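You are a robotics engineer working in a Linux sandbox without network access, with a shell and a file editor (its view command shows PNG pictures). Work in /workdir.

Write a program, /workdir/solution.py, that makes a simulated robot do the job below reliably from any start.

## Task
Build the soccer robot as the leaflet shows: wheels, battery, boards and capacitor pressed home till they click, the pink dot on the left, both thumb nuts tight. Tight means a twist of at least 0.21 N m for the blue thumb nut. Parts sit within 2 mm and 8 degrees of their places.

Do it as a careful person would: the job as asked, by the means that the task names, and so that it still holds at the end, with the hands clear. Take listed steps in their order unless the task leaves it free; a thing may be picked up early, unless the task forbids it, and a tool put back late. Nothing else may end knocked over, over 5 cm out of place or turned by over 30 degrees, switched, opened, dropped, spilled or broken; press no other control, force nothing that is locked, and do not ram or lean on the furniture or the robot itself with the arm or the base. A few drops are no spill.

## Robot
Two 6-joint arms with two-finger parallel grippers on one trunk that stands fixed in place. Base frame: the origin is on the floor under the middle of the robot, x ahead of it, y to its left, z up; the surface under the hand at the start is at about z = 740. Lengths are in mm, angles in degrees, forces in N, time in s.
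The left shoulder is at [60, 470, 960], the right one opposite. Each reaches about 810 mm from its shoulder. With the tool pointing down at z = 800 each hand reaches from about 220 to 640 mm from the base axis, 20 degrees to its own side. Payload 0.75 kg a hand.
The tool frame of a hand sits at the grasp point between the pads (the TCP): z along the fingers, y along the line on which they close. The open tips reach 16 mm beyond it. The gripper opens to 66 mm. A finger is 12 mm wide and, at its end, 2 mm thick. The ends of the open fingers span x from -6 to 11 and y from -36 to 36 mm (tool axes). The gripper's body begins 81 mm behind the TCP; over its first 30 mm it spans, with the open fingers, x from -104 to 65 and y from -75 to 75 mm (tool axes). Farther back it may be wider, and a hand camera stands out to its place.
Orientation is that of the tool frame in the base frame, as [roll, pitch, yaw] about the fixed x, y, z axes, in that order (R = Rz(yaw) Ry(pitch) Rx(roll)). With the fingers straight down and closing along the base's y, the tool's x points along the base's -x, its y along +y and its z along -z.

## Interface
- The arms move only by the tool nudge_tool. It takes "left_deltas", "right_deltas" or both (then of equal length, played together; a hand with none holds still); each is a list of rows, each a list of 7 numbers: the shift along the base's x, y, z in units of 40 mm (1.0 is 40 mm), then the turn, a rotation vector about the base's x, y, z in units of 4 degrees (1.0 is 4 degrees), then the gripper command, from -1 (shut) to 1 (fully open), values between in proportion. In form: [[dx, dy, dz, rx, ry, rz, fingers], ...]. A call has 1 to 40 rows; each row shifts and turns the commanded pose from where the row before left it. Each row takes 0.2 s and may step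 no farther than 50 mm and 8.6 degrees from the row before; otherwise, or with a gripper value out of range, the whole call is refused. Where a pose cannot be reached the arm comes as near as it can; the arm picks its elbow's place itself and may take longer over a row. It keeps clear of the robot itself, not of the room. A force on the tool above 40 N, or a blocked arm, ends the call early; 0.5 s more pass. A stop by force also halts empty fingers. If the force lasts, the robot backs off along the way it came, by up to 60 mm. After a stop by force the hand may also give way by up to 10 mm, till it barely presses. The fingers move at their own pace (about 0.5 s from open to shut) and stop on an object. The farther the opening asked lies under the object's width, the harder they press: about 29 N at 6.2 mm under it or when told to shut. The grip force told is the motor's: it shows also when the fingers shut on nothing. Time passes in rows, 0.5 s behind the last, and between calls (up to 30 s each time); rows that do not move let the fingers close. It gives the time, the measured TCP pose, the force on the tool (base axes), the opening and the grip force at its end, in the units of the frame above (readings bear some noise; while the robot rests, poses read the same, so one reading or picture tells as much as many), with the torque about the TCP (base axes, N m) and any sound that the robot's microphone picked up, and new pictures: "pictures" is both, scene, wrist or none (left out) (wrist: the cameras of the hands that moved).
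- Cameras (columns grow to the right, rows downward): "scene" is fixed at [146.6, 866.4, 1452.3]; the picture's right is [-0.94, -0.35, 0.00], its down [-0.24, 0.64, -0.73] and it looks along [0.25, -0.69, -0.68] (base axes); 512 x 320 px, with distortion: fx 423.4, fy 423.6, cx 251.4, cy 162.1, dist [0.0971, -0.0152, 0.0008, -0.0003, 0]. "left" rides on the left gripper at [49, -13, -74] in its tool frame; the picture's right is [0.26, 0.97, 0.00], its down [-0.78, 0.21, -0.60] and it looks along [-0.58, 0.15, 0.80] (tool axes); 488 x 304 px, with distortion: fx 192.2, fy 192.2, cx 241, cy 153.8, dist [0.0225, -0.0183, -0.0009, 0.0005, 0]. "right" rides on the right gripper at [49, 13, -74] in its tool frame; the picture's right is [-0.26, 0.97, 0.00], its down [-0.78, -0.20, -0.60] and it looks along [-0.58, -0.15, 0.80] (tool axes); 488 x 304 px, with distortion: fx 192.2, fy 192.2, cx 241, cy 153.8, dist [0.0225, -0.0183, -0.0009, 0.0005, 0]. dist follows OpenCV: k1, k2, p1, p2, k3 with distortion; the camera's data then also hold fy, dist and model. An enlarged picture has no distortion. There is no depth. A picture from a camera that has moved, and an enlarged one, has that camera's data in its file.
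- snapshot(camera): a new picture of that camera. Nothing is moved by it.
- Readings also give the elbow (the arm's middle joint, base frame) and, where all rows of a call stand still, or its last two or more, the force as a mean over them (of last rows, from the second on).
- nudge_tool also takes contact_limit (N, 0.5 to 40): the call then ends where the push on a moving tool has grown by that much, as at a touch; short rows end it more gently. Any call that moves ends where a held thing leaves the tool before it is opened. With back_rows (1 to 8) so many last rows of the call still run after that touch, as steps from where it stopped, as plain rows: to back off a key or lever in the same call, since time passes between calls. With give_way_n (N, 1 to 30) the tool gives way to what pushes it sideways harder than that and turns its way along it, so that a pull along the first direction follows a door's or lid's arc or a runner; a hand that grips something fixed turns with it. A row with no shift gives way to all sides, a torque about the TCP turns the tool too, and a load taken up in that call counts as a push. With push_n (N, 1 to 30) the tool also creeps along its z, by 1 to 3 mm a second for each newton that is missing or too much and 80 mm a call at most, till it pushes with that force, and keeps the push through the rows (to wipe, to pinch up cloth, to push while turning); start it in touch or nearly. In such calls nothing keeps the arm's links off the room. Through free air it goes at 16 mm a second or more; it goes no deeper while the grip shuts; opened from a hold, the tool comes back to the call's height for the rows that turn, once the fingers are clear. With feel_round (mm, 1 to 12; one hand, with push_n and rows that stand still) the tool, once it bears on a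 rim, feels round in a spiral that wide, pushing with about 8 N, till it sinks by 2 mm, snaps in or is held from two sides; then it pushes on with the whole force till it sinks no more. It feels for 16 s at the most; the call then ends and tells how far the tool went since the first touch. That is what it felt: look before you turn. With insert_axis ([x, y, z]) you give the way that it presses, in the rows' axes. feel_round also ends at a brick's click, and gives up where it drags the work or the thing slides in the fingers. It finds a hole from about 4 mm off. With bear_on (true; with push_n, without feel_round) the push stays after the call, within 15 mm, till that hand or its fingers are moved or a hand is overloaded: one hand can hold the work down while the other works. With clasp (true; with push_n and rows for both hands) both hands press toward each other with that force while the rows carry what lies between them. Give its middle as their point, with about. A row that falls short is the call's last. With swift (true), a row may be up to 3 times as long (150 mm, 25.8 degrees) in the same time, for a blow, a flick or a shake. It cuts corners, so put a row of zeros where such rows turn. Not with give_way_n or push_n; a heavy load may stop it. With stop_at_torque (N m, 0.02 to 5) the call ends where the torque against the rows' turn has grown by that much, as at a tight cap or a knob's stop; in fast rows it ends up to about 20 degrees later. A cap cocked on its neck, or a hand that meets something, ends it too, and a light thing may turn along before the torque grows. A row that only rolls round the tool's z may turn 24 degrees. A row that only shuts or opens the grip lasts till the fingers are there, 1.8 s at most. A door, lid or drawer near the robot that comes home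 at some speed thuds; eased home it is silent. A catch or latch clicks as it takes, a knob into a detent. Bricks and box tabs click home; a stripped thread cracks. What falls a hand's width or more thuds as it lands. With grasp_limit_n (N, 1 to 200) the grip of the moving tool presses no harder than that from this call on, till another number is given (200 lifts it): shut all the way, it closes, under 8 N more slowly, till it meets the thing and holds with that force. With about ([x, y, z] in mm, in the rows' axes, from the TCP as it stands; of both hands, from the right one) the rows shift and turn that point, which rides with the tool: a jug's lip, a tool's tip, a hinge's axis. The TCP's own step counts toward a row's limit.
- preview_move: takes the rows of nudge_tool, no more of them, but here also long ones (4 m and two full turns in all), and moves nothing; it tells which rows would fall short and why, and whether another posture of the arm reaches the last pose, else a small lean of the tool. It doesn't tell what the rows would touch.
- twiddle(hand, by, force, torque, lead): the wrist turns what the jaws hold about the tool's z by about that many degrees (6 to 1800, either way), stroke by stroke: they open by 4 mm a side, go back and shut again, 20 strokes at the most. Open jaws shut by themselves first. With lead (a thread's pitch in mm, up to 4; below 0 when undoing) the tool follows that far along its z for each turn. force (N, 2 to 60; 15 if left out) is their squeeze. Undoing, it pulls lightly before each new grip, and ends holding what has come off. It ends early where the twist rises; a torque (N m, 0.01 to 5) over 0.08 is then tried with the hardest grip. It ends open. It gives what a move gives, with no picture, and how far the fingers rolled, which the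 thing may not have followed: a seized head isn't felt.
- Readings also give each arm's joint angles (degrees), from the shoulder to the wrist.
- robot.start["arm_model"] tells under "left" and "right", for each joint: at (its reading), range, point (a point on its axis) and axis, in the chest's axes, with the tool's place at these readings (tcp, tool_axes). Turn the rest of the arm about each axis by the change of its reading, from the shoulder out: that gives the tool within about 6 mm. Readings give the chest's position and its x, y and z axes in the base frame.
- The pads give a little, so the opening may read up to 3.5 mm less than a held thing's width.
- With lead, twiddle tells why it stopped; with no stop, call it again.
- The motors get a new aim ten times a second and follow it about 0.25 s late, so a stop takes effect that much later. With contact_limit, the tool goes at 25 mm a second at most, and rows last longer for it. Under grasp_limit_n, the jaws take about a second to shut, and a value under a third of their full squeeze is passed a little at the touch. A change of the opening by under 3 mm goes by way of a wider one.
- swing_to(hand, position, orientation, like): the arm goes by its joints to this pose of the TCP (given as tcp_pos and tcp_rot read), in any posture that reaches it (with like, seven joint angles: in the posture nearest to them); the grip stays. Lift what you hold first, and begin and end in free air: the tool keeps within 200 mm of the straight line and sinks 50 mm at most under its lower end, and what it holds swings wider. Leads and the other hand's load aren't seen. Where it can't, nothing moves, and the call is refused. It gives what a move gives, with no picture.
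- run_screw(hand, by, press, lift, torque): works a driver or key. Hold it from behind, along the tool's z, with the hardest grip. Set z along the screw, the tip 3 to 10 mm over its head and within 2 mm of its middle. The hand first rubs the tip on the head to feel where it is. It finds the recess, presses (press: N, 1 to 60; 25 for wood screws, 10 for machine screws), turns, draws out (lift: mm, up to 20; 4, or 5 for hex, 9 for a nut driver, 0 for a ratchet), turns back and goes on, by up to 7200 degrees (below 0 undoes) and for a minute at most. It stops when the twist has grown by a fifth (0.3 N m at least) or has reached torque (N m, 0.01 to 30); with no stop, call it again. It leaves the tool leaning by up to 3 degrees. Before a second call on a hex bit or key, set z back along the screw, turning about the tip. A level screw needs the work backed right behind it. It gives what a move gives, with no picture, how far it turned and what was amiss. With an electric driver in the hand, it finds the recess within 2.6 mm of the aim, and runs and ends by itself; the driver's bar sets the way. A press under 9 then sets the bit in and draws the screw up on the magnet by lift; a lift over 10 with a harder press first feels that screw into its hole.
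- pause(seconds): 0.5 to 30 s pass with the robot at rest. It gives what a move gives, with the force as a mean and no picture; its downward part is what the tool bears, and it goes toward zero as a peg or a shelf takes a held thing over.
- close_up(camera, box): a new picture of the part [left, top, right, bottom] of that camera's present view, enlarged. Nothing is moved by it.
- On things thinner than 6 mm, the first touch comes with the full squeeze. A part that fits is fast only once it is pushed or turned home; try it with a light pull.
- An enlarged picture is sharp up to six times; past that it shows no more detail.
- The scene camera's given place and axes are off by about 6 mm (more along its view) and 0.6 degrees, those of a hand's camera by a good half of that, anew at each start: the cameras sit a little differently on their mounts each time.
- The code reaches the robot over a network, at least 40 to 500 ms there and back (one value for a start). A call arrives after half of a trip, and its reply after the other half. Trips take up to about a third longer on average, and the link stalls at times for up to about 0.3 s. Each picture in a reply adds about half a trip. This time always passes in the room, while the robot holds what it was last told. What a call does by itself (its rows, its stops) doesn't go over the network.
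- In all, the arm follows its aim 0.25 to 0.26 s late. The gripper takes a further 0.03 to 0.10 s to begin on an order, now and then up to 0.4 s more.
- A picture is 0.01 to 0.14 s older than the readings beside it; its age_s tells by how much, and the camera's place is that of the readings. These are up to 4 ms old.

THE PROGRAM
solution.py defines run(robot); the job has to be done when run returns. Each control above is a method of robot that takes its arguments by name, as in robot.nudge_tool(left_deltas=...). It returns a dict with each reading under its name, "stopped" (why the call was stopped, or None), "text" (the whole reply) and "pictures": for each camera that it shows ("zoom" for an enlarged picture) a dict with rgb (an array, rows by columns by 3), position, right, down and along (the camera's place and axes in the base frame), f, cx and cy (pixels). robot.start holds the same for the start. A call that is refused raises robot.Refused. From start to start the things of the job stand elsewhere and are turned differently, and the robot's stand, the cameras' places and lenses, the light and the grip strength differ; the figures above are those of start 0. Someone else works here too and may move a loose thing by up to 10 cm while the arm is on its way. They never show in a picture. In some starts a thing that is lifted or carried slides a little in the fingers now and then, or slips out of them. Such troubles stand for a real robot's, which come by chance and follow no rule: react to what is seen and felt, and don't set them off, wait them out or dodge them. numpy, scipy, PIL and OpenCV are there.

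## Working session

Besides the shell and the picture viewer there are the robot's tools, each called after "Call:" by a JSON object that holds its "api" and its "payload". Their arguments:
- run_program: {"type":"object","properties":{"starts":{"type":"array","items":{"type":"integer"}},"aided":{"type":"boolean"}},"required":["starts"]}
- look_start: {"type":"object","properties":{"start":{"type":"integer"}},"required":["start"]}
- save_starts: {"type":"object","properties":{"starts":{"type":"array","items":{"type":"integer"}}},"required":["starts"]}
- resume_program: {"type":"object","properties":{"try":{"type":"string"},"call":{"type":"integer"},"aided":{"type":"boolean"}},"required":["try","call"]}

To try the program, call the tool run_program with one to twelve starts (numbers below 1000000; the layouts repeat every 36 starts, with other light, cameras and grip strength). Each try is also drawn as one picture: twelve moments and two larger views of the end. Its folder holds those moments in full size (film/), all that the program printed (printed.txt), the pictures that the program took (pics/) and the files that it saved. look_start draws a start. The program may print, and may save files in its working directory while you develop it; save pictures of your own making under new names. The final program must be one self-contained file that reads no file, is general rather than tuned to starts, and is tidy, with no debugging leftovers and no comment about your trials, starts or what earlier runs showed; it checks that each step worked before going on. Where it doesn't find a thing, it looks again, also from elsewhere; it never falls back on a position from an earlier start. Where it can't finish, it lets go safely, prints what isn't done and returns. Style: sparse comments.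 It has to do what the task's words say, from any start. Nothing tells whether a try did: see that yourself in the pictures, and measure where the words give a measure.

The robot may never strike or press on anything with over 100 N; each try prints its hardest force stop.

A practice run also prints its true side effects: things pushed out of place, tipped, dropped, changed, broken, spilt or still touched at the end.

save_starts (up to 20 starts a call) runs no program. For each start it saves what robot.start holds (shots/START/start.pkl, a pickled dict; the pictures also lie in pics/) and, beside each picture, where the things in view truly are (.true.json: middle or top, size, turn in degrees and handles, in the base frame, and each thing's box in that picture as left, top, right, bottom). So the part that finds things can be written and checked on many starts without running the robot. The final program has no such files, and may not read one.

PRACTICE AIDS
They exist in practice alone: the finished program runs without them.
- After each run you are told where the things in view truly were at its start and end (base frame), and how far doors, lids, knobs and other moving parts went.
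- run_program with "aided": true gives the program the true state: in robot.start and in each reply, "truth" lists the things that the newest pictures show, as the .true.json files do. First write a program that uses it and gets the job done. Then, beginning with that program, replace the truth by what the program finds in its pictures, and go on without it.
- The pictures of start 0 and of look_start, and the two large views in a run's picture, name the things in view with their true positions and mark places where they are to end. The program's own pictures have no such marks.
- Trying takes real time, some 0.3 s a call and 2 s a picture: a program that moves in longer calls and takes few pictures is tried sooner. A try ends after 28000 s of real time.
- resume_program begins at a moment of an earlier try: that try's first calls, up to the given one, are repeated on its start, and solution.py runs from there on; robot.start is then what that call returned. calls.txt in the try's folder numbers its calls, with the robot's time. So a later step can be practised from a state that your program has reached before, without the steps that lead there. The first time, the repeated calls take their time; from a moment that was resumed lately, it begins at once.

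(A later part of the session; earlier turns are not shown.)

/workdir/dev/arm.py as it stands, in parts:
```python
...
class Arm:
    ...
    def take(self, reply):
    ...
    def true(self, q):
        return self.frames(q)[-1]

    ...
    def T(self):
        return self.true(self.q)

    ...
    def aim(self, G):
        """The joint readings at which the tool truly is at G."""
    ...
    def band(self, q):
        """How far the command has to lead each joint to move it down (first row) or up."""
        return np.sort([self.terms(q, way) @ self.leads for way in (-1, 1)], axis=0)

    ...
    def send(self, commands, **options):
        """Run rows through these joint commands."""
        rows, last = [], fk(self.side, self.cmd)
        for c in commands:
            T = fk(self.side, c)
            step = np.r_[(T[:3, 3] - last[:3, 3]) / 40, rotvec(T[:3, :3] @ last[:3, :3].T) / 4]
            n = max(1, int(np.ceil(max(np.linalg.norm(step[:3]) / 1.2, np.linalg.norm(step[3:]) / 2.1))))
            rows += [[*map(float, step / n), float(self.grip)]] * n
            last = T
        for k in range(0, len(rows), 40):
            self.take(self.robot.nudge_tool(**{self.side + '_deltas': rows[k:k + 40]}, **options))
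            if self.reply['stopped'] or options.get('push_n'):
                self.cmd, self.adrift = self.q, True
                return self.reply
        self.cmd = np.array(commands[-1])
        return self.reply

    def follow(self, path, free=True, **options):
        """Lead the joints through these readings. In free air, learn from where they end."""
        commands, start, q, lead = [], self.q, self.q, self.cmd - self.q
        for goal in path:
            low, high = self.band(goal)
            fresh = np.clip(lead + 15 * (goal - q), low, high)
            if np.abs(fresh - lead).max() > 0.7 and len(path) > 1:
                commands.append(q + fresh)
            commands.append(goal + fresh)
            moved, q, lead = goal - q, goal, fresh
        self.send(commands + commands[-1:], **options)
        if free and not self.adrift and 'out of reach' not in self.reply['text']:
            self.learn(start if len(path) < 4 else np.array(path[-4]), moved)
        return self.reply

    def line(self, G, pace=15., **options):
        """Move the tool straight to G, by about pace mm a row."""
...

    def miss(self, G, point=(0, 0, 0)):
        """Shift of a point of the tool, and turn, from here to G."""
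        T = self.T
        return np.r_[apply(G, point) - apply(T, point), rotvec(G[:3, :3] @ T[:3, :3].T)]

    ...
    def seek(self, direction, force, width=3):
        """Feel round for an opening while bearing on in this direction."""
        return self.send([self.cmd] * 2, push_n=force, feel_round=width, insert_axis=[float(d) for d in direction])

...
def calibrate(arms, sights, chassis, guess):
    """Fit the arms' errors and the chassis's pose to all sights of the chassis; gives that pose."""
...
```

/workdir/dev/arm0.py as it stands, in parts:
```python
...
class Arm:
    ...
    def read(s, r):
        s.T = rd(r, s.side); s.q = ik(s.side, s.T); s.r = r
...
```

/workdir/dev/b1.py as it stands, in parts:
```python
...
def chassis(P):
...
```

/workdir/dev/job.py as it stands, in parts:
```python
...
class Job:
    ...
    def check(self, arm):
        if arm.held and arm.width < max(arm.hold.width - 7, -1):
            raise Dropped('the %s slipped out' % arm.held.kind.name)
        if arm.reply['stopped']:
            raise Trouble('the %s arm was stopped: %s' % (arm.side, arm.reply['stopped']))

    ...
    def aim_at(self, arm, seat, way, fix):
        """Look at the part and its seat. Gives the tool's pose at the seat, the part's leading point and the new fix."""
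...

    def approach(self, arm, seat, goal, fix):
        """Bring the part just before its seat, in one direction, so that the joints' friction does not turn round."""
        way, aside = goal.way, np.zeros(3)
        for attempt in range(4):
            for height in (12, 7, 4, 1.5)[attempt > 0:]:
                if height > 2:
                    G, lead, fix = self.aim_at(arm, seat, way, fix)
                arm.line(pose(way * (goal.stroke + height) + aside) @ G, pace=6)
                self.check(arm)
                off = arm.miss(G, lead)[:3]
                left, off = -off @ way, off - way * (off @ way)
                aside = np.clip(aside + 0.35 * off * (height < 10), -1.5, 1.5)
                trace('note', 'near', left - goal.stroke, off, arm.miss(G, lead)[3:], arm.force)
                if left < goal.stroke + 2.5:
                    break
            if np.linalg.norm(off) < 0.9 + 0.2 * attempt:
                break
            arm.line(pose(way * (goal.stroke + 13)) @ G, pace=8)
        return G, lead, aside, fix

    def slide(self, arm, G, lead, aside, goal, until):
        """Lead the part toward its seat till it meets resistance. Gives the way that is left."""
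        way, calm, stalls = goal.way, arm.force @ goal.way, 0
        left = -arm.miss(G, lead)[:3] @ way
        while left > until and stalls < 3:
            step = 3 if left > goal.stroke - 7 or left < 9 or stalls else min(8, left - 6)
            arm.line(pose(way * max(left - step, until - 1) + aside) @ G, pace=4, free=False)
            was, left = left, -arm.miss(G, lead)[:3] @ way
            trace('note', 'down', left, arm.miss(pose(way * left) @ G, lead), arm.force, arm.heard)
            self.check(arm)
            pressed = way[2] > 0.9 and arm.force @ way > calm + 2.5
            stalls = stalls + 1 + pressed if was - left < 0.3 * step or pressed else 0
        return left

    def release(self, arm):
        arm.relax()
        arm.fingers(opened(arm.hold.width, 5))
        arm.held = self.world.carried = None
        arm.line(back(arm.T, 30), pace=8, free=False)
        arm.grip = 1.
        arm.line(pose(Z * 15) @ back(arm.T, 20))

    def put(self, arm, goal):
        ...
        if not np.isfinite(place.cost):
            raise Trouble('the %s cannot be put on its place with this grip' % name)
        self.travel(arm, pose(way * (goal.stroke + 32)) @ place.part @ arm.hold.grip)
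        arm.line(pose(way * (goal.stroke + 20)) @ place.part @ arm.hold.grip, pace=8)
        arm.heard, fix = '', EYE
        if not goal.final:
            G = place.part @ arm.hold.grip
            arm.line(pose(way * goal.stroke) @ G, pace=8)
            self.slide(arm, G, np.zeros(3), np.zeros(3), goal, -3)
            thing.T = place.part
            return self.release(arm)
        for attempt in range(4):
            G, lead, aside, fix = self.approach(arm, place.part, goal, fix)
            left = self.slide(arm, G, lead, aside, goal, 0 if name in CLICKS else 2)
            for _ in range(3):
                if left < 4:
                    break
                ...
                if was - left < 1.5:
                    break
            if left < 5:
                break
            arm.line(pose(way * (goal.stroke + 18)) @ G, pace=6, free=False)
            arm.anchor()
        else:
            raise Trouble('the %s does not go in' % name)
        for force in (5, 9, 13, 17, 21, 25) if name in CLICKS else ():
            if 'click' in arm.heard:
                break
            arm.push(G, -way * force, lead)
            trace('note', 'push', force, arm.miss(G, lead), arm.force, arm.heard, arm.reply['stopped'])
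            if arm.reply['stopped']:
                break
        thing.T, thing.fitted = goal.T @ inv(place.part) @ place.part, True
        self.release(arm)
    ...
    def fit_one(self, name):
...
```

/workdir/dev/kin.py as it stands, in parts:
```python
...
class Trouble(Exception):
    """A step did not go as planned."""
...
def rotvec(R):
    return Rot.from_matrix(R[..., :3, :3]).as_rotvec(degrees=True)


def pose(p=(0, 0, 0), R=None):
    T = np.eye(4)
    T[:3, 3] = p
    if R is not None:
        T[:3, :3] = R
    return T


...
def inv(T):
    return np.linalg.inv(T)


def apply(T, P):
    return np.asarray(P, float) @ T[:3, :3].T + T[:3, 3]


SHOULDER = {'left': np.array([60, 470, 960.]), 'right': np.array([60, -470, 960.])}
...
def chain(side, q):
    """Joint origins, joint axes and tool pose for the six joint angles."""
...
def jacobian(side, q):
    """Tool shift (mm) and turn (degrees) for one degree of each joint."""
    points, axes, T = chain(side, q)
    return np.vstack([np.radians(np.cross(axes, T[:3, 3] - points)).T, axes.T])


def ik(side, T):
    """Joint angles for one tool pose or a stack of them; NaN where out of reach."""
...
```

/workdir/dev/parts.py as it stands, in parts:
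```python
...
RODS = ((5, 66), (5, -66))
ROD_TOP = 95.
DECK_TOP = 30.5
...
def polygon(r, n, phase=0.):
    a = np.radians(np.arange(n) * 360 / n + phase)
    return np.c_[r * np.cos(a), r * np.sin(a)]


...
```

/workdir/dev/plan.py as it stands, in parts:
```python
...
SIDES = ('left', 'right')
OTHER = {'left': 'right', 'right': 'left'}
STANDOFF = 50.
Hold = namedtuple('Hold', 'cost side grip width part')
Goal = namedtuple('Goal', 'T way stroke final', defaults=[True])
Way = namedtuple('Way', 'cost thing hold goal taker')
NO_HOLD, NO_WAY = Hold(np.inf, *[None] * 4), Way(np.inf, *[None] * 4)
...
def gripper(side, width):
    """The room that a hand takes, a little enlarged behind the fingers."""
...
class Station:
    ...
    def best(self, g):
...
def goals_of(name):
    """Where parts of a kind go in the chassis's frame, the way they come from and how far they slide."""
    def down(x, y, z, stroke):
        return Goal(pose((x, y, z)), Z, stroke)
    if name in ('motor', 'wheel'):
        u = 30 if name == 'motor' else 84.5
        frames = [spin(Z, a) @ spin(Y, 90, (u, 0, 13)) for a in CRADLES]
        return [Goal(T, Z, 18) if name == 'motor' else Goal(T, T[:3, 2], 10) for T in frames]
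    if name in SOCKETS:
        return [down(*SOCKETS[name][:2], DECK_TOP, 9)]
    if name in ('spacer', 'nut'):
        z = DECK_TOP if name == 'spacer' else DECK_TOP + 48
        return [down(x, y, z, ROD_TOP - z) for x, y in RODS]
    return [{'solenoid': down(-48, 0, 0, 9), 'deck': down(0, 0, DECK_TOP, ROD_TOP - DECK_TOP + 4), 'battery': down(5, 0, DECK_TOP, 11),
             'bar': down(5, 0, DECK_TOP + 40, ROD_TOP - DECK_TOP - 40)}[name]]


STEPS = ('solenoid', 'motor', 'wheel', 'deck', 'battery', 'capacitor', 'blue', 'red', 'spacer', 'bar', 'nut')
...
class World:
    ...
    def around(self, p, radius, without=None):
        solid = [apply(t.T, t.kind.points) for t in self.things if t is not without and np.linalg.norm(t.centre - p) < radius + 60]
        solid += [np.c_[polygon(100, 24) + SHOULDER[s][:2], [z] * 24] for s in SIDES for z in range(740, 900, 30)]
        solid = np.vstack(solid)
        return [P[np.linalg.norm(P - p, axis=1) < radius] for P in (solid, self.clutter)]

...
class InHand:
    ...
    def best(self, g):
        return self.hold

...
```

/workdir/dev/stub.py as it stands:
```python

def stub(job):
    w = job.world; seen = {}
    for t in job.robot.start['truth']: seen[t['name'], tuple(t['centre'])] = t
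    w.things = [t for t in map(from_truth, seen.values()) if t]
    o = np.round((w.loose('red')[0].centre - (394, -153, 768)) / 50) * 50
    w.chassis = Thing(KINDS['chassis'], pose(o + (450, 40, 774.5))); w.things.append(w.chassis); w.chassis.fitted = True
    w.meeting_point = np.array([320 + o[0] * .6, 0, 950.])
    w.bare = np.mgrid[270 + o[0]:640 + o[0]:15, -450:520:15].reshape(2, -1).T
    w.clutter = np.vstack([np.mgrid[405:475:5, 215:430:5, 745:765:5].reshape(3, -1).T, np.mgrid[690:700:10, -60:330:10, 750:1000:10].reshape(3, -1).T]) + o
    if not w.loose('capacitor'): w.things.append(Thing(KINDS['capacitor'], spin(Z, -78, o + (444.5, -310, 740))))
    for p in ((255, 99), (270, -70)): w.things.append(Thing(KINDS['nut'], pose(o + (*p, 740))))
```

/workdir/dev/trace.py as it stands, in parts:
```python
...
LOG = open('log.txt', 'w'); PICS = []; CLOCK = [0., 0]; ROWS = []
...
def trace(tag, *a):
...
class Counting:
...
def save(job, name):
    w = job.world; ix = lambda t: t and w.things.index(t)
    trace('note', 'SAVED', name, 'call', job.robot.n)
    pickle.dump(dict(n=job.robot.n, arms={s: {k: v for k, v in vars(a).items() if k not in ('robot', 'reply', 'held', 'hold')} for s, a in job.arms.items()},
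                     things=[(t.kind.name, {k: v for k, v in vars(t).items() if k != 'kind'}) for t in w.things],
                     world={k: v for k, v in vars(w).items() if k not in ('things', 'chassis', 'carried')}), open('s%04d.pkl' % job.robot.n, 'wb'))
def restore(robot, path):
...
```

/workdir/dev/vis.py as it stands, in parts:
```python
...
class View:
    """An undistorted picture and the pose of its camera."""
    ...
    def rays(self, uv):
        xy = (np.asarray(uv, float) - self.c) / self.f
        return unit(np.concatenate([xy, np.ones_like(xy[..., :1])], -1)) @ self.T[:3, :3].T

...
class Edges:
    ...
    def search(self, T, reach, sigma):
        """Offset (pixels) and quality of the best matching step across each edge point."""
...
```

```bash
cd /workdir && cat > dev/x.py <<'EOF'
exec(open('/workdir/dev/tools.py').read())
import re
o = pickle.load(open('/workdir/runs/025_start0/out.pkl','rb'))
def feats(T):
    q = ik('left', T); j = chain('left', q)[0]
    fore = np.linspace(j[2], j[4], 20); hand = np.linspace(j[4], T[:3,3], 20); H = apply(T, gripper('left', 66).points)
    r = lambda P: np.hypot(P[:,0], P[:,1])
    return j[4], r(fore).min(), r(hand).min(), r(H).min(), H[r(H).argmin()]
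L = []
for path, t in o:
    m = re.search(r'\(row (\d+): ([^;]*); short by ([\d.]+)', t)
    if m:
        k = int(m[1]); L.append((m[2][-12:], k, float(m[3]), *feats(path[k-2])))
    else:
        f = feats(path[-1])
        if f[1] < 200 or f[3] < 150: L.append(('ok', 0, 0, *f))
for l in sorted(L, key=lambda l: (l[0], l[4]))[::2]: print(*[np.round(x) if not isinstance(x, str) else x for x in l])
EOF
./py dev/x.py
```

```text
ok 0 0 [  -5.    2. 1084.] 6.0 6.0 6.0 [  -2.    6. 1143.]
ok 0 0 [  40.  -18. 1075.] 41.0 44.0 4.0 [  -3.    3. 1023.]
ok 0 0 [  40.   16. 1068.] 43.0 43.0 7.0 [   5.    6. 1116.]
ok 0 0 [ -87.  -39. 1025.] 73.0 47.0 2.0 [  0.  -2. 930.]
ok 0 0 [ -16.   79. 1022.] 81.0 81.0 15.0 [  -1.   15. 1004.]
ok 0 0 [  10.   87. 1080.] 87.0 87.0 21.0 [   4.   20. 1103.]
ok 0 0 [  52.   98. 1058.] 111.0 63.0 2.0 [  1.  -2. 929.]
ok 0 0 [  45.  122. 1048.] 130.0 130.0 75.0 [  26.   70. 1036.]
ok 0 0 [  36.  139. 1107.] 143.0 121.0 14.0 [   6.   13. 1013.]
ok 0 0 [ 119.   87. 1118.] 147.0 141.0 61.0 [ 43.  44. 989.]
ok 0 0 [  58.  145. 1107.] 156.0 156.0 92.0 [ 20.  90. 998.]
ok 0 0 [ -41.  182. 1035.] 187.0 187.0 132.0 [ -29.  129. 1080.]
ok 0 0 [  50.  199. 1112.] 205.0 185.0 112.0 [ 44. 102. 990.]
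ok 0 0 [ -29.  207. 1035.] 209.0 163.0 58.0 [  3.  58. 983.]
ok 0 0 [  73.  206. 1023.] 219.0 217.0 149.0 [ 84. 123. 927.]
ok 0 0 [ 196.  166. 1073.] 256.0 131.0 95.0 [ 82.  47. 929.]
ok 0 0 [ 135.  251. 1043.] 285.0 149.0 124.0 [ 77.  97. 899.]
robot's body 18 16.0 [ 157.  -33. 1007.] 148.0 160.0 95.0 [  92.  -27. 1025.]
robot's body 11 5.0 [169.  88. 968.] 190.0 190.0 134.0 [116.  69. 968.]
robot's body 12 7.0 [192.  83. 866.] 209.0 209.0 149.0 [134.  64. 898.]
robot's body 18 17.0 [ 197.  104. 1013.] 223.0 222.0 158.0 [141.  73. 871.]
robot's body 16 11.0 [217.  69. 965.] 228.0 228.0 129.0 [129.   7. 890.]
robot's body 19 15.0 [ 226.   85. 1034.] 242.0 227.0 151.0 [144.  42. 908.]
robot's body 19 15.0 [198. 146. 974.] 246.0 246.0 152.0 [ 94. 120. 899.]
robot's body 16 10.0 [146. 209. 997.] 255.0 255.0 187.0 [ 101.  157. 1013.]
robot's body 20 8.0 [ 227.  172. 1004.] 285.0 240.0 162.0 [100. 128. 916.]
robot's body 18 16.0 [286. 115. 913.] 303.0 307.0 231.0 [181. 144. 846.]
robot's body 17 17.0 [260. 161. 923.] 305.0 305.0 240.0 [213. 110. 937.]
robot's body 13 4.0 [202. 242. 938.] 315.0 315.0 253.0 [140. 211. 952.]
robot's body 19 17.0 [298. 181. 975.] 345.0 249.0 210.0 [183. 102. 806.]
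robot's body 22 5.0 [ 230.  276. 1041.] 359.0 304.0 257.0 [159. 202. 930.]
robot's body 17 6.0 [252. 325. 995.] 411.0 364.0 304.0 [191. 237. 857.]
robot's body 19 7.0 [302. 427. 932.] 493.0 356.0 329.0 [216. 248. 841.]
```

```bash
cd /workdir && cat > dev/x.py <<'EOF'
exec(open('/workdir/dev/tools.py').read())
import re
o = pickle.load(open('/workdir/runs/025_start0/out.pkl','rb'))
free, blocked = [], []
for path, t in o:
    m = re.search(r'\(row (\d+): ([^;]*); short by ([\d.]+)', t)
    k = int(m[1]) if m else len(path) + 1
    free += path[6:k-1]
    if m and 'body' in m[2] and k > 7: blocked.append(path[k-1])
def pts(T, model):
    j = chain('left', ik('left', T))[0]
    if model == 0: return apply(T, gripper('left', 66).points)
    return apply(T, np.linspace((0,0,-200), (0,0,-model), 12))
print(len(free), len(blocked))
for model in (0, 1, 40, 60, 80, 100):
    F = [pts(T, model) for T in free]; B = [pts(T, model) for T in blocked]; best = []
    for x0 in range(0, 240, 10):
      for y0 in (100, 200, 300, 600):
        for z0 in range(740, 980, 10):
            d = lambda P: np.linalg.norm(np.maximum(np.c_[P[:,0]-x0, np.abs(P[:,1])-y0, P[:,2]-z0], 0), axis=1).min()
            b = np.array([d(P) for P in B])
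            if b.min() > 0: best.append((b.std(), x0, y0, z0, b.min(), b.max()))
    for s, x0, y0, z0, lo, hi in sorted(best)[:2]:
        f = np.array([np.linalg.norm(np.maximum(np.c_[P[:,0]-x0, np.abs(P[:,1])-y0, P[:,2]-z0], 0), axis=1).min() for P in F])
        print(model, round(s,1), x0, y0, z0, round(lo), round(hi), 'free min', np.sort(f)[:6].round(), (f < hi).sum())
EOF
./py dev/x.py
```

```text
1130 32
0 6.6 140 600 820 3 34 free min [11. 16. 18. 18. 18. 18.] 69
0 6.6 140 600 810 10 40 free min [19. 24. 28. 28. 28. 28.] 63
1 22.8 180 300 840 5 95 free min [ 8. 10. 13. 14. 20. 20.] 524
1 22.8 180 600 840 5 95 free min [ 8. 10. 13. 14. 20. 20.] 524
40 17.9 180 600 860 6 87 free min [13. 24. 25. 27. 28. 28.] 395
40 17.9 180 300 860 6 87 free min [13. 24. 25. 27. 28. 28.] 395
60 16.6 150 600 820 48 129 free min [62. 62. 73. 75. 77. 77.] 280
60 16.6 160 600 840 31 113 free min [41. 50. 53. 56. 59. 60.] 336
80 15.9 50 600 740 179 251 free min [185. 187. 190. 190. 195. 196.] 285
80 15.9 40 600 740 186 260 free min [186. 189. 193. 197. 198. 204.] 320
100 17.2 40 600 740 186 268 free min [197. 199. 202. 206. 209. 211.] 285
100 17.2 50 600 740 179 260 free min [190. 198. 200. 201. 203. 207.] 271
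```

```bash
cd /workdir && cat > dev/ed.py <<'EOF'
def sub(path, a, b):
    path = '/workdir/dev/' + path
    s = open(path).read(); assert s.count(a) == 1, (path, a, s.count(a)); open(path, 'w').write(s.replace(a, b))
def between(path, a, b, new):
    path = '/workdir/dev/' + path
    s = open(path).read(); i = s.index(a); j = s.index(b, i + len(a)) if b else len(s); open(path, 'w').write(s[:i] + new + s[j:])
EOF
./py - <<'EOF'
exec(open('dev/ed.py').read())
sub('plan.py', """        solid += [np.c_[polygon(100, 24) + SHOULDER[s][:2], [z] * 24] for s in SIDES for z in range(740, 900, 30)]
        solid = np.vstack(solid)
""", """        solid = np.vstack(solid + [BODY])
""")
sub('plan.py', """STANDOFF = 50.
""", """STANDOFF = 50.
BODY = np.array([(x, y, z) for x, z in ((168, 770), (168, 795), (168, 820), (160, 840), (140, 848), (115, 848)) for y in range(-400, 401, 16)] +
                [(*p, z) for s in SIDES for p in polygon(100, 24) + SHOULDER[s][:2] for z in range(740, 900, 30)])
""")
sub('arm.py', """            if self.reply['stopped'] or options.get('push_n'):
""", """            if 'out of reach' in self.reply['text']:
                self.reply['stopped'] = 'out of reach'
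            if self.reply['stopped'] or options.get('push_n'):
""")
sub('arm.py', " and 'out of reach' not in self.reply['text']:", ":")
sub('arm.py', """    def miss(self""", """    def creep(self, G, point, way, pace=5., **options):
        \"\"\"A short step along the way to G. The other joints stand in where the shoulder would have to turn round.\"\"\"
        q = self.aim(G)
        if np.isnan(q).any():
            raise Trouble('a short step leaves the reach of the arm')
        least = self.q[1] + 0.06 * np.sign(self.cmd[1] - self.q[1] - self.band(self.q)[:, 1].mean())
        if (q[1] - least) * (least - self.q[1]) < 0:
            J = jacobian(self.side, q + self.offsets)
            J[:3] += np.radians(np.cross(J[3:].T, G[:3, :3] @ point)).T
            J = np.vstack([J[:3] - 0.75 * np.outer(way, way) @ J[:3], 0.6 * J[3:]])
            lost, rest = J[:, 1] * (q[1] - least), np.delete(J, 1, 1)
            extra = np.linalg.lstsq(rest, lost, rcond=None)[0]
            if np.linalg.norm(lost - rest @ extra) < 1:
                q += np.insert(extra, 1, least - q[1])
        return self.follow(np.linspace(self.q, q, int(np.linalg.norm(self.miss(G)[:3]) / pace) + 2)[1:], **options)

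    def miss(self""")
between('job.py', "    def approach(", "    def release(", '''    def approach(self, arm, seat, goal, fix):
        """Bring the part just before its seat, in one direction, so that the joints' friction does not turn round."""
        way, aside = goal.way, np.zeros(3)
        for attempt in range(3):
            for height in (11, 5, 1.5):
                if height > 2:
                    G, lead, fix = self.aim_at(arm, seat, way, fix)
                arm.creep(pose(way * (goal.stroke + height) + aside) @ G, lead, way)
                self.check(arm)
                off = arm.miss(G, lead)[:3]
                left, off = -off @ way, off - way * (off @ way)
                aside = np.clip(aside + 0.35 * off * (height < 10), -1.5, 1.5)
                trace('note', 'near', left - goal.stroke, off, arm.miss(G, lead)[3:], arm.force)
                if left < goal.stroke + 2.5 and height < 10:
                    break
            if np.linalg.norm(off) < 1.4 + 0.4 * attempt:
                break
            arm.line(pose(way * (goal.stroke + 18)) @ G, pace=8)
        return G, lead, aside, fix

    def slide(self, arm, G, lead, aside, goal, until):
        """Lead the part toward its seat till it meets resistance. Gives the way that is left."""
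        way, calm, stalls = goal.way, arm.force @ goal.way, 0
        left = -arm.miss(G, lead)[:3] @ way
        while left > until and stalls < 2:
            step = 3.5 if left > goal.stroke - 7 or left < 10 or stalls else min(9, left - 6)
            arm.creep(pose(way * max(left - step, until - 1.5) + aside) @ G, lead, way, free=False)
            was, left = left, -arm.miss(G, lead)[:3] @ way
            trace('note', 'down', left, arm.miss(pose(way * left) @ G, lead), arm.force, arm.heard)
            self.check(arm)
            pressed = way[2] > 0.9 and arm.force @ way > max(calm, 2) + 2.5
            stalls = stalls + 1 + pressed if was - left < min(0.3 * step, 0.5 * (was - until)) or pressed else 0
        return left

''')
sub('job.py', "np.zeros(3), np.zeros(3), goal, -3)", "np.zeros(3), np.zeros(3), goal, -3)")
sub('job.py', """        for force in (5, 9,""", """        if name == 'nut':
            return self.screw(arm, G, lead, fix)
        for force in (5, 9,""")
sub('plan.py', """    if name in ('spacer', 'nut'):
        z = DECK_TOP if name == 'spacer' else DECK_TOP + 48
        return [down(x, y, z, ROD_TOP - z) for x, y in RODS]
""", """    if name == 'spacer':
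        return [down(x, y, DECK_TOP, ROD_TOP - DECK_TOP) for x, y in RODS]
    if name == 'nut':
        return [down(x, y, ROD_TOP - 4, 4) for x, y in RODS]
""")
EOF
cat > dev/t7.py <<'EOF'
import glob
def which(robot):
    for f in glob.glob('/workdir/shots/*/start.pkl'):
        if np.allclose(pickle.load(open(f, 'rb'))['pictures']['left']['f'], robot.start['pictures']['left']['f'], 0, 1e-6) and robot.start['left_tcp_pos'] == pickle.load(open(f, 'rb'))['left_tcp_pos']: return int(f.split('/')[-2])
def screw(self, arm, G, lead, fix):
    thing = arm.held
    def state(tag):
        r = arm.reply; v = self.robot.close_up(camera=arm.side, box=[160, 40, 340, 152])
        trace('note', tag, arm.miss(G, lead), arm.force, r[arm.side + '_ft_torque'], arm.width, [(t['centre'], t['yaw'], t['tilt']) for t in v.get('truth', []) if 'nut' in t['name']])
    state('placed'); arm.seek(-Z, 4); state('sought')
    for k in range(9):
        arm.take(self.robot.twiddle(hand=arm.side, by=180 if k < 2 else 720, force=15, torque=0.3, lead=1.5)); state('twiddled')
    raise Trouble('end')
Job.screw = screw
def run(robot):
    try:
        if RESUME: job = restore(robot, RESUME); steps = [n for n in STEPS[:STEPS.index(LAST) + 1] for _ in job.world.goals(n)]
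        else:
            steps = PLANS[which(robot)].split()
            job = Job(Counting(robot)); stub(job); job.calibrate(); save(job, 'cal'); trace('note', 'chassis', job.world.chassis.T[:3, 3], rotvec(job.world.chassis.T))
        goals = job.world.goals
        for name in steps:
            name, _, k = name.partition(':')
            job.world.goals = (lambda n: [g for g in goals(n) if np.allclose((inv(job.world.chassis.T) @ g.T)[:2, 3], goals_of(n)[int(k)].T[:2, 3], 0, 3)]) if k else goals
            job.fit_one(name); del job.world.goals; save(job, name)
    except Exception:
        traceback.print_exc(file=LOG); print(traceback.format_exc()[-100:])
    LOG.flush(); pickle.dump(ROWS, open('rows.pkl', 'wb'))
PLANS = {36: 'motor:0 wheel:0 motor:2 wheel:2', 72: 'motor:1 wheel:1 motor:3 wheel:3', 108: 'deck battery red', 144: 'deck capacitor blue', 180: 'deck spacer spacer bar nut:0', 216: 'nut:0'}
EOF
sed -i 's/(444.5, -310, 740)/(444, -311, 740)/; s/spin(Z, -78,/spin(Z, -88,/' dev/stub.py; ./go nut; ./py -c "
import json
for f in ('scene','left','right'):
    d=json.load(open('shots/0/pics/000_%s.true.json'%f)); d=d if isinstance(d,list) else d.get('things',d)
    print([(t['name'],t['centre']) for t in d if 'nut' in t['name']])"; ls shots; ls shots/0/pics
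```

```text
[]
[]
[]
0
1
10
11
12
13
14
15
16
17
18
19
2
3
4
5
6
7
8
9
000_left.json
000_left.png
000_left.true.json
000_right.json
000_right.png
000_right.true.json
000_scene.json
000_scene.png
000_scene.true.json
```

Call:
{"api": "save_starts", "payload": {"starts": [36,72,108,144,180,216]}}

```text
shots/36: start.pkl, pics/000_scene.true.json, pics/000_right.true.json, pics/000_left.true.json
shots/72: start.pkl, pics/000_scene.true.json, pics/000_right.true.json, pics/000_left.true.json
shots/108: start.pkl, pics/000_scene.true.json, pics/000_right.true.json, pics/000_left.true.json
shots/144: start.pkl, pics/000_scene.true.json, pics/000_right.true.json, pics/000_left.true.json
shots/180: start.pkl, pics/000_scene.true.json, pics/000_right.true.json, pics/000_left.true.json
shots/216: start.pkl, pics/000_scene.true.json, pics/000_right.true.json, pics/000_left.true.json
```

```bash
cd /workdir && ./py -c "
import json,pickle,cv2,numpy as np
ims=[]
for s in (36,72,108,144,180,216):
    d=json.load(open('shots/%d/pics/000_scene.true.json'%s)); d=d if isinstance(d,list) else d.get('things',d)
    st=pickle.load(open('shots/%d/start.pkl'%s,'rb'))
    print(s,[(t['name'][-6:],t['centre'][:2]) for t in d if 'red' in t['name'] or 'solen' in t['name']], st['left_tcp_pos'])
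    ims.append(st['pictures']['scene']['rgb'][...,::-1])
cv2.imwrite('v/m.png',np.vstack([np.hstack(ims[:3]),np.hstack(ims[3:])]))"
```

```text
36 [('lenoid', [538.0, 191.0]), (' board', [394.0, -153.0])] [364.9, 205.2, 1031.3]
72 [('lenoid', [538.0, 192.0]), (' board', [394.0, -153.0])] [418.9, 318.7, 1018.4]
108 [('lenoid', [538.0, 191.0]), (' board', [394.0, -153.0])] [369.3, 196.6, 1017.5]
144 [('lenoid', [538.0, 192.0]), (' board', [394.0, -153.0])] [391.6, 253.3, 1023.1]
180 [('lenoid', [538.0, 191.0]), (' board', [394.0, -153.0])] [351.6, 226.9, 1054.2]
216 [('lenoid', [538.0, 191.0]), (' board', [394.0, -153.0])] [375.2, 294.7, 1011.9]
```

View /workdir/v/m.png

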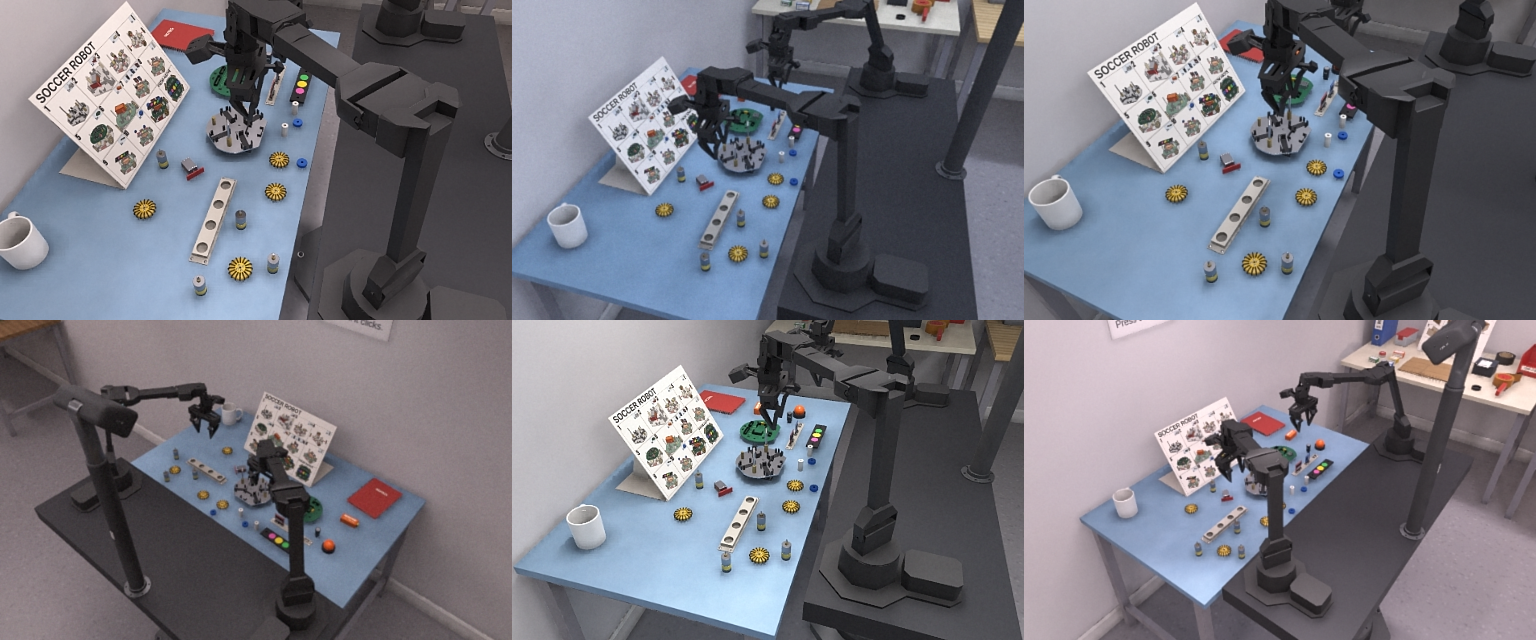

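```bash
cd /workdir && ./py - <<'EOF'
exec(open('dev/tools.py').read()); exec(open('dev/ed.py').read())
v = View(pickle.load(open('shots/36/start.pkl','rb'))['pictures']['scene'])
for uv in ((298,123),(299,163),(285,124)):
    r = v.rays(np.array(uv,float)); e = v.T[:3,3]; p = e + r*(752-e[2])/r[2]; print(p)
sub('stub.py', "    for t in job.robot.start['truth']: seen", "    import json\n    for t in [t for f in ('scene', 'left', 'right') for d in [json.load(open('/workdir/shots/0/pics/000_%s.true.json' % f))] for t in (d if isinstance(d, list) else d['things'])]: seen")
EOF
head -c 300 shots/0/pics/000_scene.true.json
```

```text
[280.84 -50.12 752.  ]
[251.44 100.44 752.  ]
[316.96 -36.55 752.  ]
{"time_s": 0.0, "things": [{"name": "gear motor", "centre": [363.0, 320.0, 774.0], "size": [25.0, 25.0, 68.0], "yaw": -22.0, "tilt": 0, "foot_top_z": [740.0, 808.0], "box": [236, 198, 249, 224]}, {"name": "gear motor", "centre": [266.0, 408.0, 774.0], "size": [25.0, 25.0, 68.0], "yaw": 68.0, "tilt":
```

```bash
cd /workdir && sed -i 's/(270, -70)/(284, -51)/' dev/stub.py && ./go nut
```

```text
(no output)
```

Call:
{"api": "run_program", "payload": {"starts": [36,72,108,144,180,216], "aided": true}}

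```text
start 36: the program ran to its end; ended at 331 s after 194 calls; force stops 0; side effects: none; picture: runs/027_start36/film.png
truly, at the start (base frame, mm): gear motor middle [363.0, 320.0, 774.0], turned -22.0 degrees; gear motor middle [266.0, 408.0, 774.0], turned 68.0 degrees; gear motor middle [402.0, 493.0, 774.0], turned 175.0 degrees; gear motor middle [614.0, 193.0, 774.0], turned 171.0 degrees; kicker solenoid middle [538.0, 191.0, 752.0], turned -128.0 degrees; green circuit deck middle [533.0, -185.0, 766.0], turned -90.0 degrees; black marker bar middle [312.0, -214.0, 756.0], turned -91.0 degrees; white spacer middle [324.0, 0.0, 760.0], turned 126.0 degrees; white spacer middle [312.0, -97.0, 760.0], turned -149.0 degrees; yellow robot wheel middle [316.0, 101.0, 748.0], turned 0.0 degrees; yellow robot wheel middle [303.0, 208.0, 748.0], turned -36.0 degrees; yellow robot wheel middle [334.0, 429.0, 748.0], turned -77.0 degrees; yellow robot wheel middle [602.0, 338.0, 748.0], turned 90.0 degrees; red driver board middle [394.0, -153.0, 768.0], turned -90.0 degrees; blue control board middle [394.0, -229.0, 768.0], turned -90.0 degrees; black capacitor middle [444.0, -311.0, 762.0], turned -178.0 degrees
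truly, at the end (base frame, mm): gear motor middle [363.0, 320.0, 774.0], turned -22.0 degrees; gear motor middle [266.0, 408.0, 774.0], turned 68.0 degrees; gear motor middle [402.0, 493.0, 774.0], turned 175.0 degrees; gear motor middle [513.0, 505.0, 753.0], turned -92.0 degrees; kicker solenoid middle [538.0, 192.0, 752.0], turned -128.0 degrees; green circuit deck middle [533.0, -185.0, 766.0], turned -90.0 degrees; black marker bar middle [312.0, -214.0, 756.0], turned -91.0 degrees; white spacer middle [324.0, 0.0, 760.0], turned 126.0 degrees; white spacer middle [312.0, -97.0, 760.0], turned -149.0 degrees; yellow robot wheel middle [557.0, 137.0, 748.0], turned 144.0 degrees; yellow robot wheel middle [303.0, 208.0, 748.0], turned -36.0 degrees; yellow robot wheel middle [334.0, 429.0, 748.0], turned -77.0 degrees; yellow robot wheel middle [602.0, 338.0, 748.0], turned 90.0 degrees; orange battery middle [592.0, -374.0, 753.0], turned -86.0 degrees; red driver board middle [394.0, -153.0, 768.0], turned -90.0 degrees; blue control board middle [394.0, -229.0, 768.0], turned -90.0 degrees
 raise Dropped('the %s slipped out' % arm.held.kind.name)
<run_path>.Dropped: the motor slipped out

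start 72: the program ran to its end; ended at 274 s after 149 calls; force stops 0; side effects: none; picture: runs/027_start72/film.png
truly, at the start (base frame, mm): gear motor middle [363.0, 320.0, 774.0], turned -22.0 degrees; gear motor middle [265.0, 408.0, 774.0], turned 68.0 degrees; gear motor middle [402.0, 493.0, 774.0], turned 175.0 degrees; gear motor middle [614.0, 193.0, 774.0], turned 172.0 degrees; kicker solenoid middle [538.0, 192.0, 752.0], turned -128.0 degrees; green circuit deck middle [533.0, -185.0, 766.0], turned -90.0 degrees; black marker bar middle [312.0, -214.0, 756.0], turned -91.0 degrees; white spacer middle [324.0, 0.0, 760.0], turned 126.0 degrees; white spacer middle [312.0, -97.0, 760.0], turned -149.0 degrees; yellow robot wheel middle [316.0, 101.0, 748.0], turned 0.0 degrees; yellow robot wheel middle [303.0, 208.0, 748.0], turned -36.0 degrees; yellow robot wheel middle [333.0, 429.0, 748.0], turned -77.0 degrees; yellow robot wheel middle [602.0, 338.0, 748.0], turned 90.0 degrees; orange battery middle [593.0, -373.0, 753.0], turned -86.0 degrees; red driver board middle [394.0, -153.0, 768.0], turned -90.0 degrees; blue control board middle [394.0, -229.0, 768.0], turned -90.0 degrees
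truly, at the end (base frame, mm): gear motor middle [515.0, 508.0, 752.0], turned -31.0 degrees; gear motor middle [265.0, 408.0, 774.0], turned 68.0 degrees; gear motor middle [402.0, 493.0, 774.0], turned 175.0 degrees; gear motor middle [614.0, 193.0, 774.0], turned 172.0 degrees; kicker solenoid middle [538.0, 192.0, 752.0], turned -128.0 degrees; green circuit deck middle [533.0, -185.0, 766.0], turned -90.0 degrees; white spacer middle [324.0, 0.0, 760.0], turned 126.0 degrees; yellow robot wheel middle [283.0, 44.0, 748.0], turned 4.0 degrees; yellow robot wheel middle [303.0, 208.0, 748.0], turned -36.0 degrees; yellow robot wheel middle [333.0, 429.0, 748.0], turned -77.0 degrees; yellow robot wheel middle [602.0, 338.0, 748.0], turned 90.0 degrees; orange battery middle [593.0, -373.0, 753.0], turned -86.0 degrees; black capacitor middle [444.0, -310.0, 762.0], turned -178.0 degrees; blue thumb nut middle [255.0, 99.0, 747.0], turned -84.0 degrees; robot base plate middle [458.0, 40.0, 820.0], turned -90.0 degrees
Trouble('the %s is not where it was' % kind.name)
<run_path>.Trouble: the wheel is not where it was

start 108: the program ran to its end; ended at 118 s after 48 calls; force stops 0; side effects: bot deck is still touched; picture: runs/027_start108/film.png
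truly, at the start (base frame, mm): gear motor middle [363.0, 320.0, 774.0], turned -22.0 degrees; gear motor middle [266.0, 408.0, 774.0], turned 68.0 degrees; gear motor middle [402.0, 493.0, 774.0], turned 175.0 degrees; gear motor middle [614.0, 193.0, 774.0], turned 171.0 degrees; kicker solenoid middle [538.0, 191.0, 752.0], turned -128.0 degrees; green circuit deck middle [533.0, -185.0, 766.0], turned -90.0 degrees; black marker bar middle [312.0, -214.0, 756.0], turned -91.0 degrees; white spacer middle [324.0, 0.0, 760.0], turned 126.0 degrees; white spacer middle [312.0, -97.0, 760.0], turned -149.0 degrees; yellow robot wheel middle [316.0, 101.0, 748.0], turned 0.0 degrees; yellow robot wheel middle [303.0, 208.0, 748.0], turned -36.0 degrees; yellow robot wheel middle [334.0, 429.0, 748.0], turned -77.0 degrees; yellow robot wheel middle [602.0, 338.0, 748.0], turned 90.0 degrees; orange battery middle [592.0, -374.0, 753.0], turned -86.0 degrees; red driver board middle [394.0, -153.0, 768.0], turned -90.0 degrees; blue control board middle [394.0, -229.0, 768.0], turned -90.0 degrees
truly, at the end (base frame, mm): gear motor middle [363.0, 320.0, 774.0], turned -22.0 degrees; gear motor middle [266.0, 408.0, 774.0], turned 68.0 degrees; gear motor middle [402.0, 493.0, 774.0], turned 175.0 degrees; gear motor middle [614.0, 193.0, 774.0], turned 171.0 degrees; kicker solenoid middle [538.0, 191.0, 752.0], turned -128.0 degrees; green circuit deck middle [457.0, 39.0, 894.0], turned -90.0 degrees; black marker bar middle [312.0, -214.0, 756.0], turned -91.0 degrees; white spacer middle [324.0, 0.0, 760.0], turned 126.0 degrees; yellow robot wheel middle [316.0, 101.0, 748.0], turned 0.0 degrees; yellow robot wheel middle [303.0, 208.0, 748.0], turned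 -36.0 degrees; yellow robot wheel middle [334.0, 429.0, 748.0], turned -77.0 degrees; yellow robot wheel middle [602.0, 338.0, 748.0], turned 90.0 degrees; orange battery middle [592.0, -374.0, 753.0], turned -86.0 degrees; red driver board middle [394.0, -153.0, 768.0], turned -90.0 degrees; blue control board middle [394.0, -229.0, 768.0], turned -90.0 degrees; black capacitor middle [444.0, -311.0, 762.0], turned -178.0 degrees
aise Trouble('the chassis is not where it was')
<run_path>.Trouble: the chassis is not where it was

start 144: the program ran to its end; ended at 107 s after 48 calls; force stops 0; side effects: bot deck is still touched; bot deck does not stay where it was left; picture: runs/027_start144/film.png
truly, at the start (base frame, mm): gear motor middle [363.0, 320.0, 774.0], turned -22.0 degrees; gear motor middle [265.0, 408.0, 774.0], turned 68.0 degrees; gear motor middle [402.0, 493.0, 774.0], turned 175.0 degrees; gear motor middle [614.0, 193.0, 774.0], turned 172.0 degrees; kicker solenoid middle [538.0, 192.0, 752.0], turned -128.0 degrees; green circuit deck middle [533.0, -185.0, 766.0], turned -90.0 degrees; black marker bar middle [312.0, -214.0, 756.0], turned -91.0 degrees; white spacer middle [324.0, 0.0, 760.0], turned 126.0 degrees; white spacer middle [312.0, -97.0, 760.0], turned -149.0 degrees; yellow robot wheel middle [316.0, 101.0, 748.0], turned 0.0 degrees; yellow robot wheel middle [303.0, 208.0, 748.0], turned -36.0 degrees; yellow robot wheel middle [333.0, 429.0, 748.0], turned -77.0 degrees; yellow robot wheel middle [602.0, 338.0, 748.0], turned 90.0 degrees; orange battery middle [593.0, -373.0, 753.0], turned -86.0 degrees; red driver board middle [394.0, -153.0, 768.0], turned -90.0 degrees; blue control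 board middle [394.0, -229.0, 768.0], turned -90.0 degrees
truly, at the end (base frame, mm): gear motor middle [363.0, 320.0, 774.0], turned -22.0 degrees; gear motor middle [265.0, 408.0, 774.0], turned 68.0 degrees; gear motor middle [402.0, 493.0, 774.0], turned 175.0 degrees; gear motor middle [614.0, 193.0, 774.0], turned 172.0 degrees; kicker solenoid middle [538.0, 192.0, 752.0], turned -128.0 degrees; green circuit deck middle [455.0, 39.0, 896.0], turned -90.0 degrees; black marker bar middle [312.0, -214.0, 756.0], turned -91.0 degrees; white spacer middle [324.0, 0.0, 760.0], turned 126.0 degrees; white spacer middle [312.0, -97.0, 760.0], turned -149.0 degrees; yellow robot wheel middle [316.0, 101.0, 748.0], turned 0.0 degrees; yellow robot wheel middle [303.0, 208.0, 748.0], turned -36.0 degrees; yellow robot wheel middle [333.0, 429.0, 748.0], turned -77.0 degrees; yellow robot wheel middle [602.0, 338.0, 748.0], turned 90.0 degrees; orange battery middle [593.0, -373.0, 753.0], turned -86.0 degrees; red driver board middle [394.0, -153.0, 768.0], turned -90.0 degrees; blue control board middle [394.0, -229.0, 768.0], turned -90.0 degrees
aise Trouble('the chassis is not where it was')
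<run_path>.Trouble: the chassis is not where it was

start 180: the program ran to its end; ended at 109 s after 48 calls; force stops 0; side effects: bot deck is still touched; bot deck does not stay where it was left; picture: runs/027_start180/film.png
truly, at the start (base frame, mm): gear motor middle [363.0, 320.0, 774.0], turned -22.0 degrees; gear motor middle [266.0, 408.0, 774.0], turned 68.0 degrees; gear motor middle [402.0, 493.0, 774.0], turned 175.0 degrees; gear motor middle [614.0, 193.0, 774.0], turned 171.0 degrees; kicker solenoid middle [538.0, 191.0, 752.0], turned -128.0 degrees; green circuit deck middle [533.0, -185.0, 766.0], turned -90.0 degrees; black marker bar middle [312.0, -214.0, 756.0], turned -91.0 degrees; white spacer middle [324.0, 0.0, 760.0], turned 126.0 degrees; white spacer middle [312.0, -97.0, 760.0], turned -149.0 degrees; yellow robot wheel middle [316.0, 101.0, 748.0], turned 0.0 degrees; yellow robot wheel middle [303.0, 208.0, 748.0], turned -36.0 degrees; yellow robot wheel middle [334.0, 429.0, 748.0], turned -77.0 degrees; yellow robot wheel middle [602.0, 338.0, 748.0], turned 90.0 degrees; orange battery middle [592.0, -374.0, 753.0], turned -86.0 degrees; red driver board middle [394.0, -153.0, 768.0], turned -90.0 degrees; blue control board middle [394.0, -229.0, 768.0], turned -90.0 degrees
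truly, at the end (base frame, mm): gear motor middle [363.0, 320.0, 774.0], turned -22.0 degrees; gear motor middle [266.0, 408.0, 774.0], turned 68.0 degrees; gear motor middle [402.0, 493.0, 774.0], turned 175.0 degrees; gear motor middle [614.0, 193.0, 774.0], turned 171.0 degrees; kicker solenoid middle [538.0, 191.0, 752.0], turned -128.0 degrees; green circuit deck middle [457.0, 39.0, 896.0], turned -90.0 degrees; black marker bar middle [312.0, -214.0, 756.0], turned -91.0 degrees; white spacer middle [324.0, 0.0, 760.0], turned 126.0 degrees; white spacer middle [312.0, -97.0, 760.0], turned -149.0 degrees; yellow robot wheel middle [316.0, 101.0, 748.0], turned 0.0 degrees; yellow robot wheel middle [303.0, 208.0, 748.0], turned -36.0 degrees; yellow robot wheel middle [334.0, 429.0, 748.0], turned -77.0 degrees; yellow robot wheel middle [602.0, 338.0, 748.0], turned 90.0 degrees; red driver board middle [394.0, -153.0, 768.0], turned -90.0 degrees; blue control board middle [394.0, -229.0, 768.0], turned -90.0 degrees; blue thumb nut middle [255.0, 99.0, 747.0], turned -84.0 degrees
aise Trouble('the chassis is not where it was')
<run_path>.Trouble: the chassis is not where it was

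start 216: the program ran to its end; ended at 167 s after 74 calls; force stops 0; side effects: none; picture: runs/027_start216/film.png
truly, at the start (base frame, mm): gear motor middle [363.0, 320.0, 774.0], turned -22.0 degrees; gear motor middle [266.0, 408.0, 774.0], turned 68.0 degrees; gear motor middle [402.0, 493.0, 774.0], turned 175.0 degrees; gear motor middle [614.0, 193.0, 774.0], turned 171.0 degrees; kicker solenoid middle [538.0, 191.0, 752.0], turned -128.0 degrees; green circuit deck middle [533.0, -185.0, 766.0], turned -90.0 degrees; black marker bar middle [312.0, -214.0, 756.0], turned -91.0 degrees; white spacer middle [324.0, 0.0, 760.0], turned 126.0 degrees; white spacer middle [312.0, -97.0, 760.0], turned -149.0 degrees; yellow robot wheel middle [316.0, 101.0, 748.0], turned 0.0 degrees; yellow robot wheel middle [303.0, 208.0, 748.0], turned -36.0 degrees; yellow robot wheel middle [334.0, 429.0, 748.0], turned -77.0 degrees; yellow robot wheel middle [602.0, 338.0, 748.0], turned 90.0 degrees; orange battery middle [592.0, -374.0, 753.0], turned -86.0 degrees; red driver board middle [394.0, -153.0, 768.0], turned -90.0 degrees; blue control board middle [394.0, -229.0, 768.0], turned -90.0 degrees
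truly, at the end (base frame, mm): gear motor middle [363.0, 320.0, 774.0], turned -22.0 degrees; gear motor middle [266.0, 408.0, 774.0], turned 68.0 degrees; gear motor middle [402.0, 493.0, 774.0], turned 175.0 degrees; gear motor middle [614.0, 193.0, 774.0], turned 171.0 degrees; kicker solenoid middle [538.0, 191.0, 752.0], turned -128.0 degrees; green circuit deck middle [533.0, -185.0, 766.0], turned -90.0 degrees; black marker bar middle [312.0, -214.0, 756.0], turned -91.0 degrees; white spacer middle [324.0, 0.0, 760.0], turned 126.0 degrees; white spacer middle [312.0, -97.0, 760.0], turned -149.0 degrees; yellow robot wheel middle [373.0, 137.0, 748.0], turned -1.0 degrees; yellow robot wheel middle [303.0, 208.0, 748.0], turned -36.0 degrees; yellow robot wheel middle [334.0, 429.0, 748.0], turned -77.0 degrees; yellow robot wheel middle [602.0, 338.0, 748.0], turned 90.0 degrees; orange battery middle [592.0, -374.0, 753.0], turned -86.0 degrees; red driver board middle [394.0, -153.0, 768.0], turned -90.0 degrees; blue control board middle [394.0, -229.0, 768.0], turned -90.0 degrees
^^^^^^^^
  File "solution.py", line 1789, in screw
    raise Trouble('end')
<run_path>.Trouble: end
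```

```bash
cd /workdir; for s in 36 72; do echo == $s; W=150 ./lg 026_start$s "sight\|find\|near\|down\|calib\|mount\|File\|~~\|\^\^"; done
```

```text
== 36
== 72grep: runs/026_start36*/log.txt: No such file or directory
grep: runs/026_start72*/log.txt: No such file or directory
```

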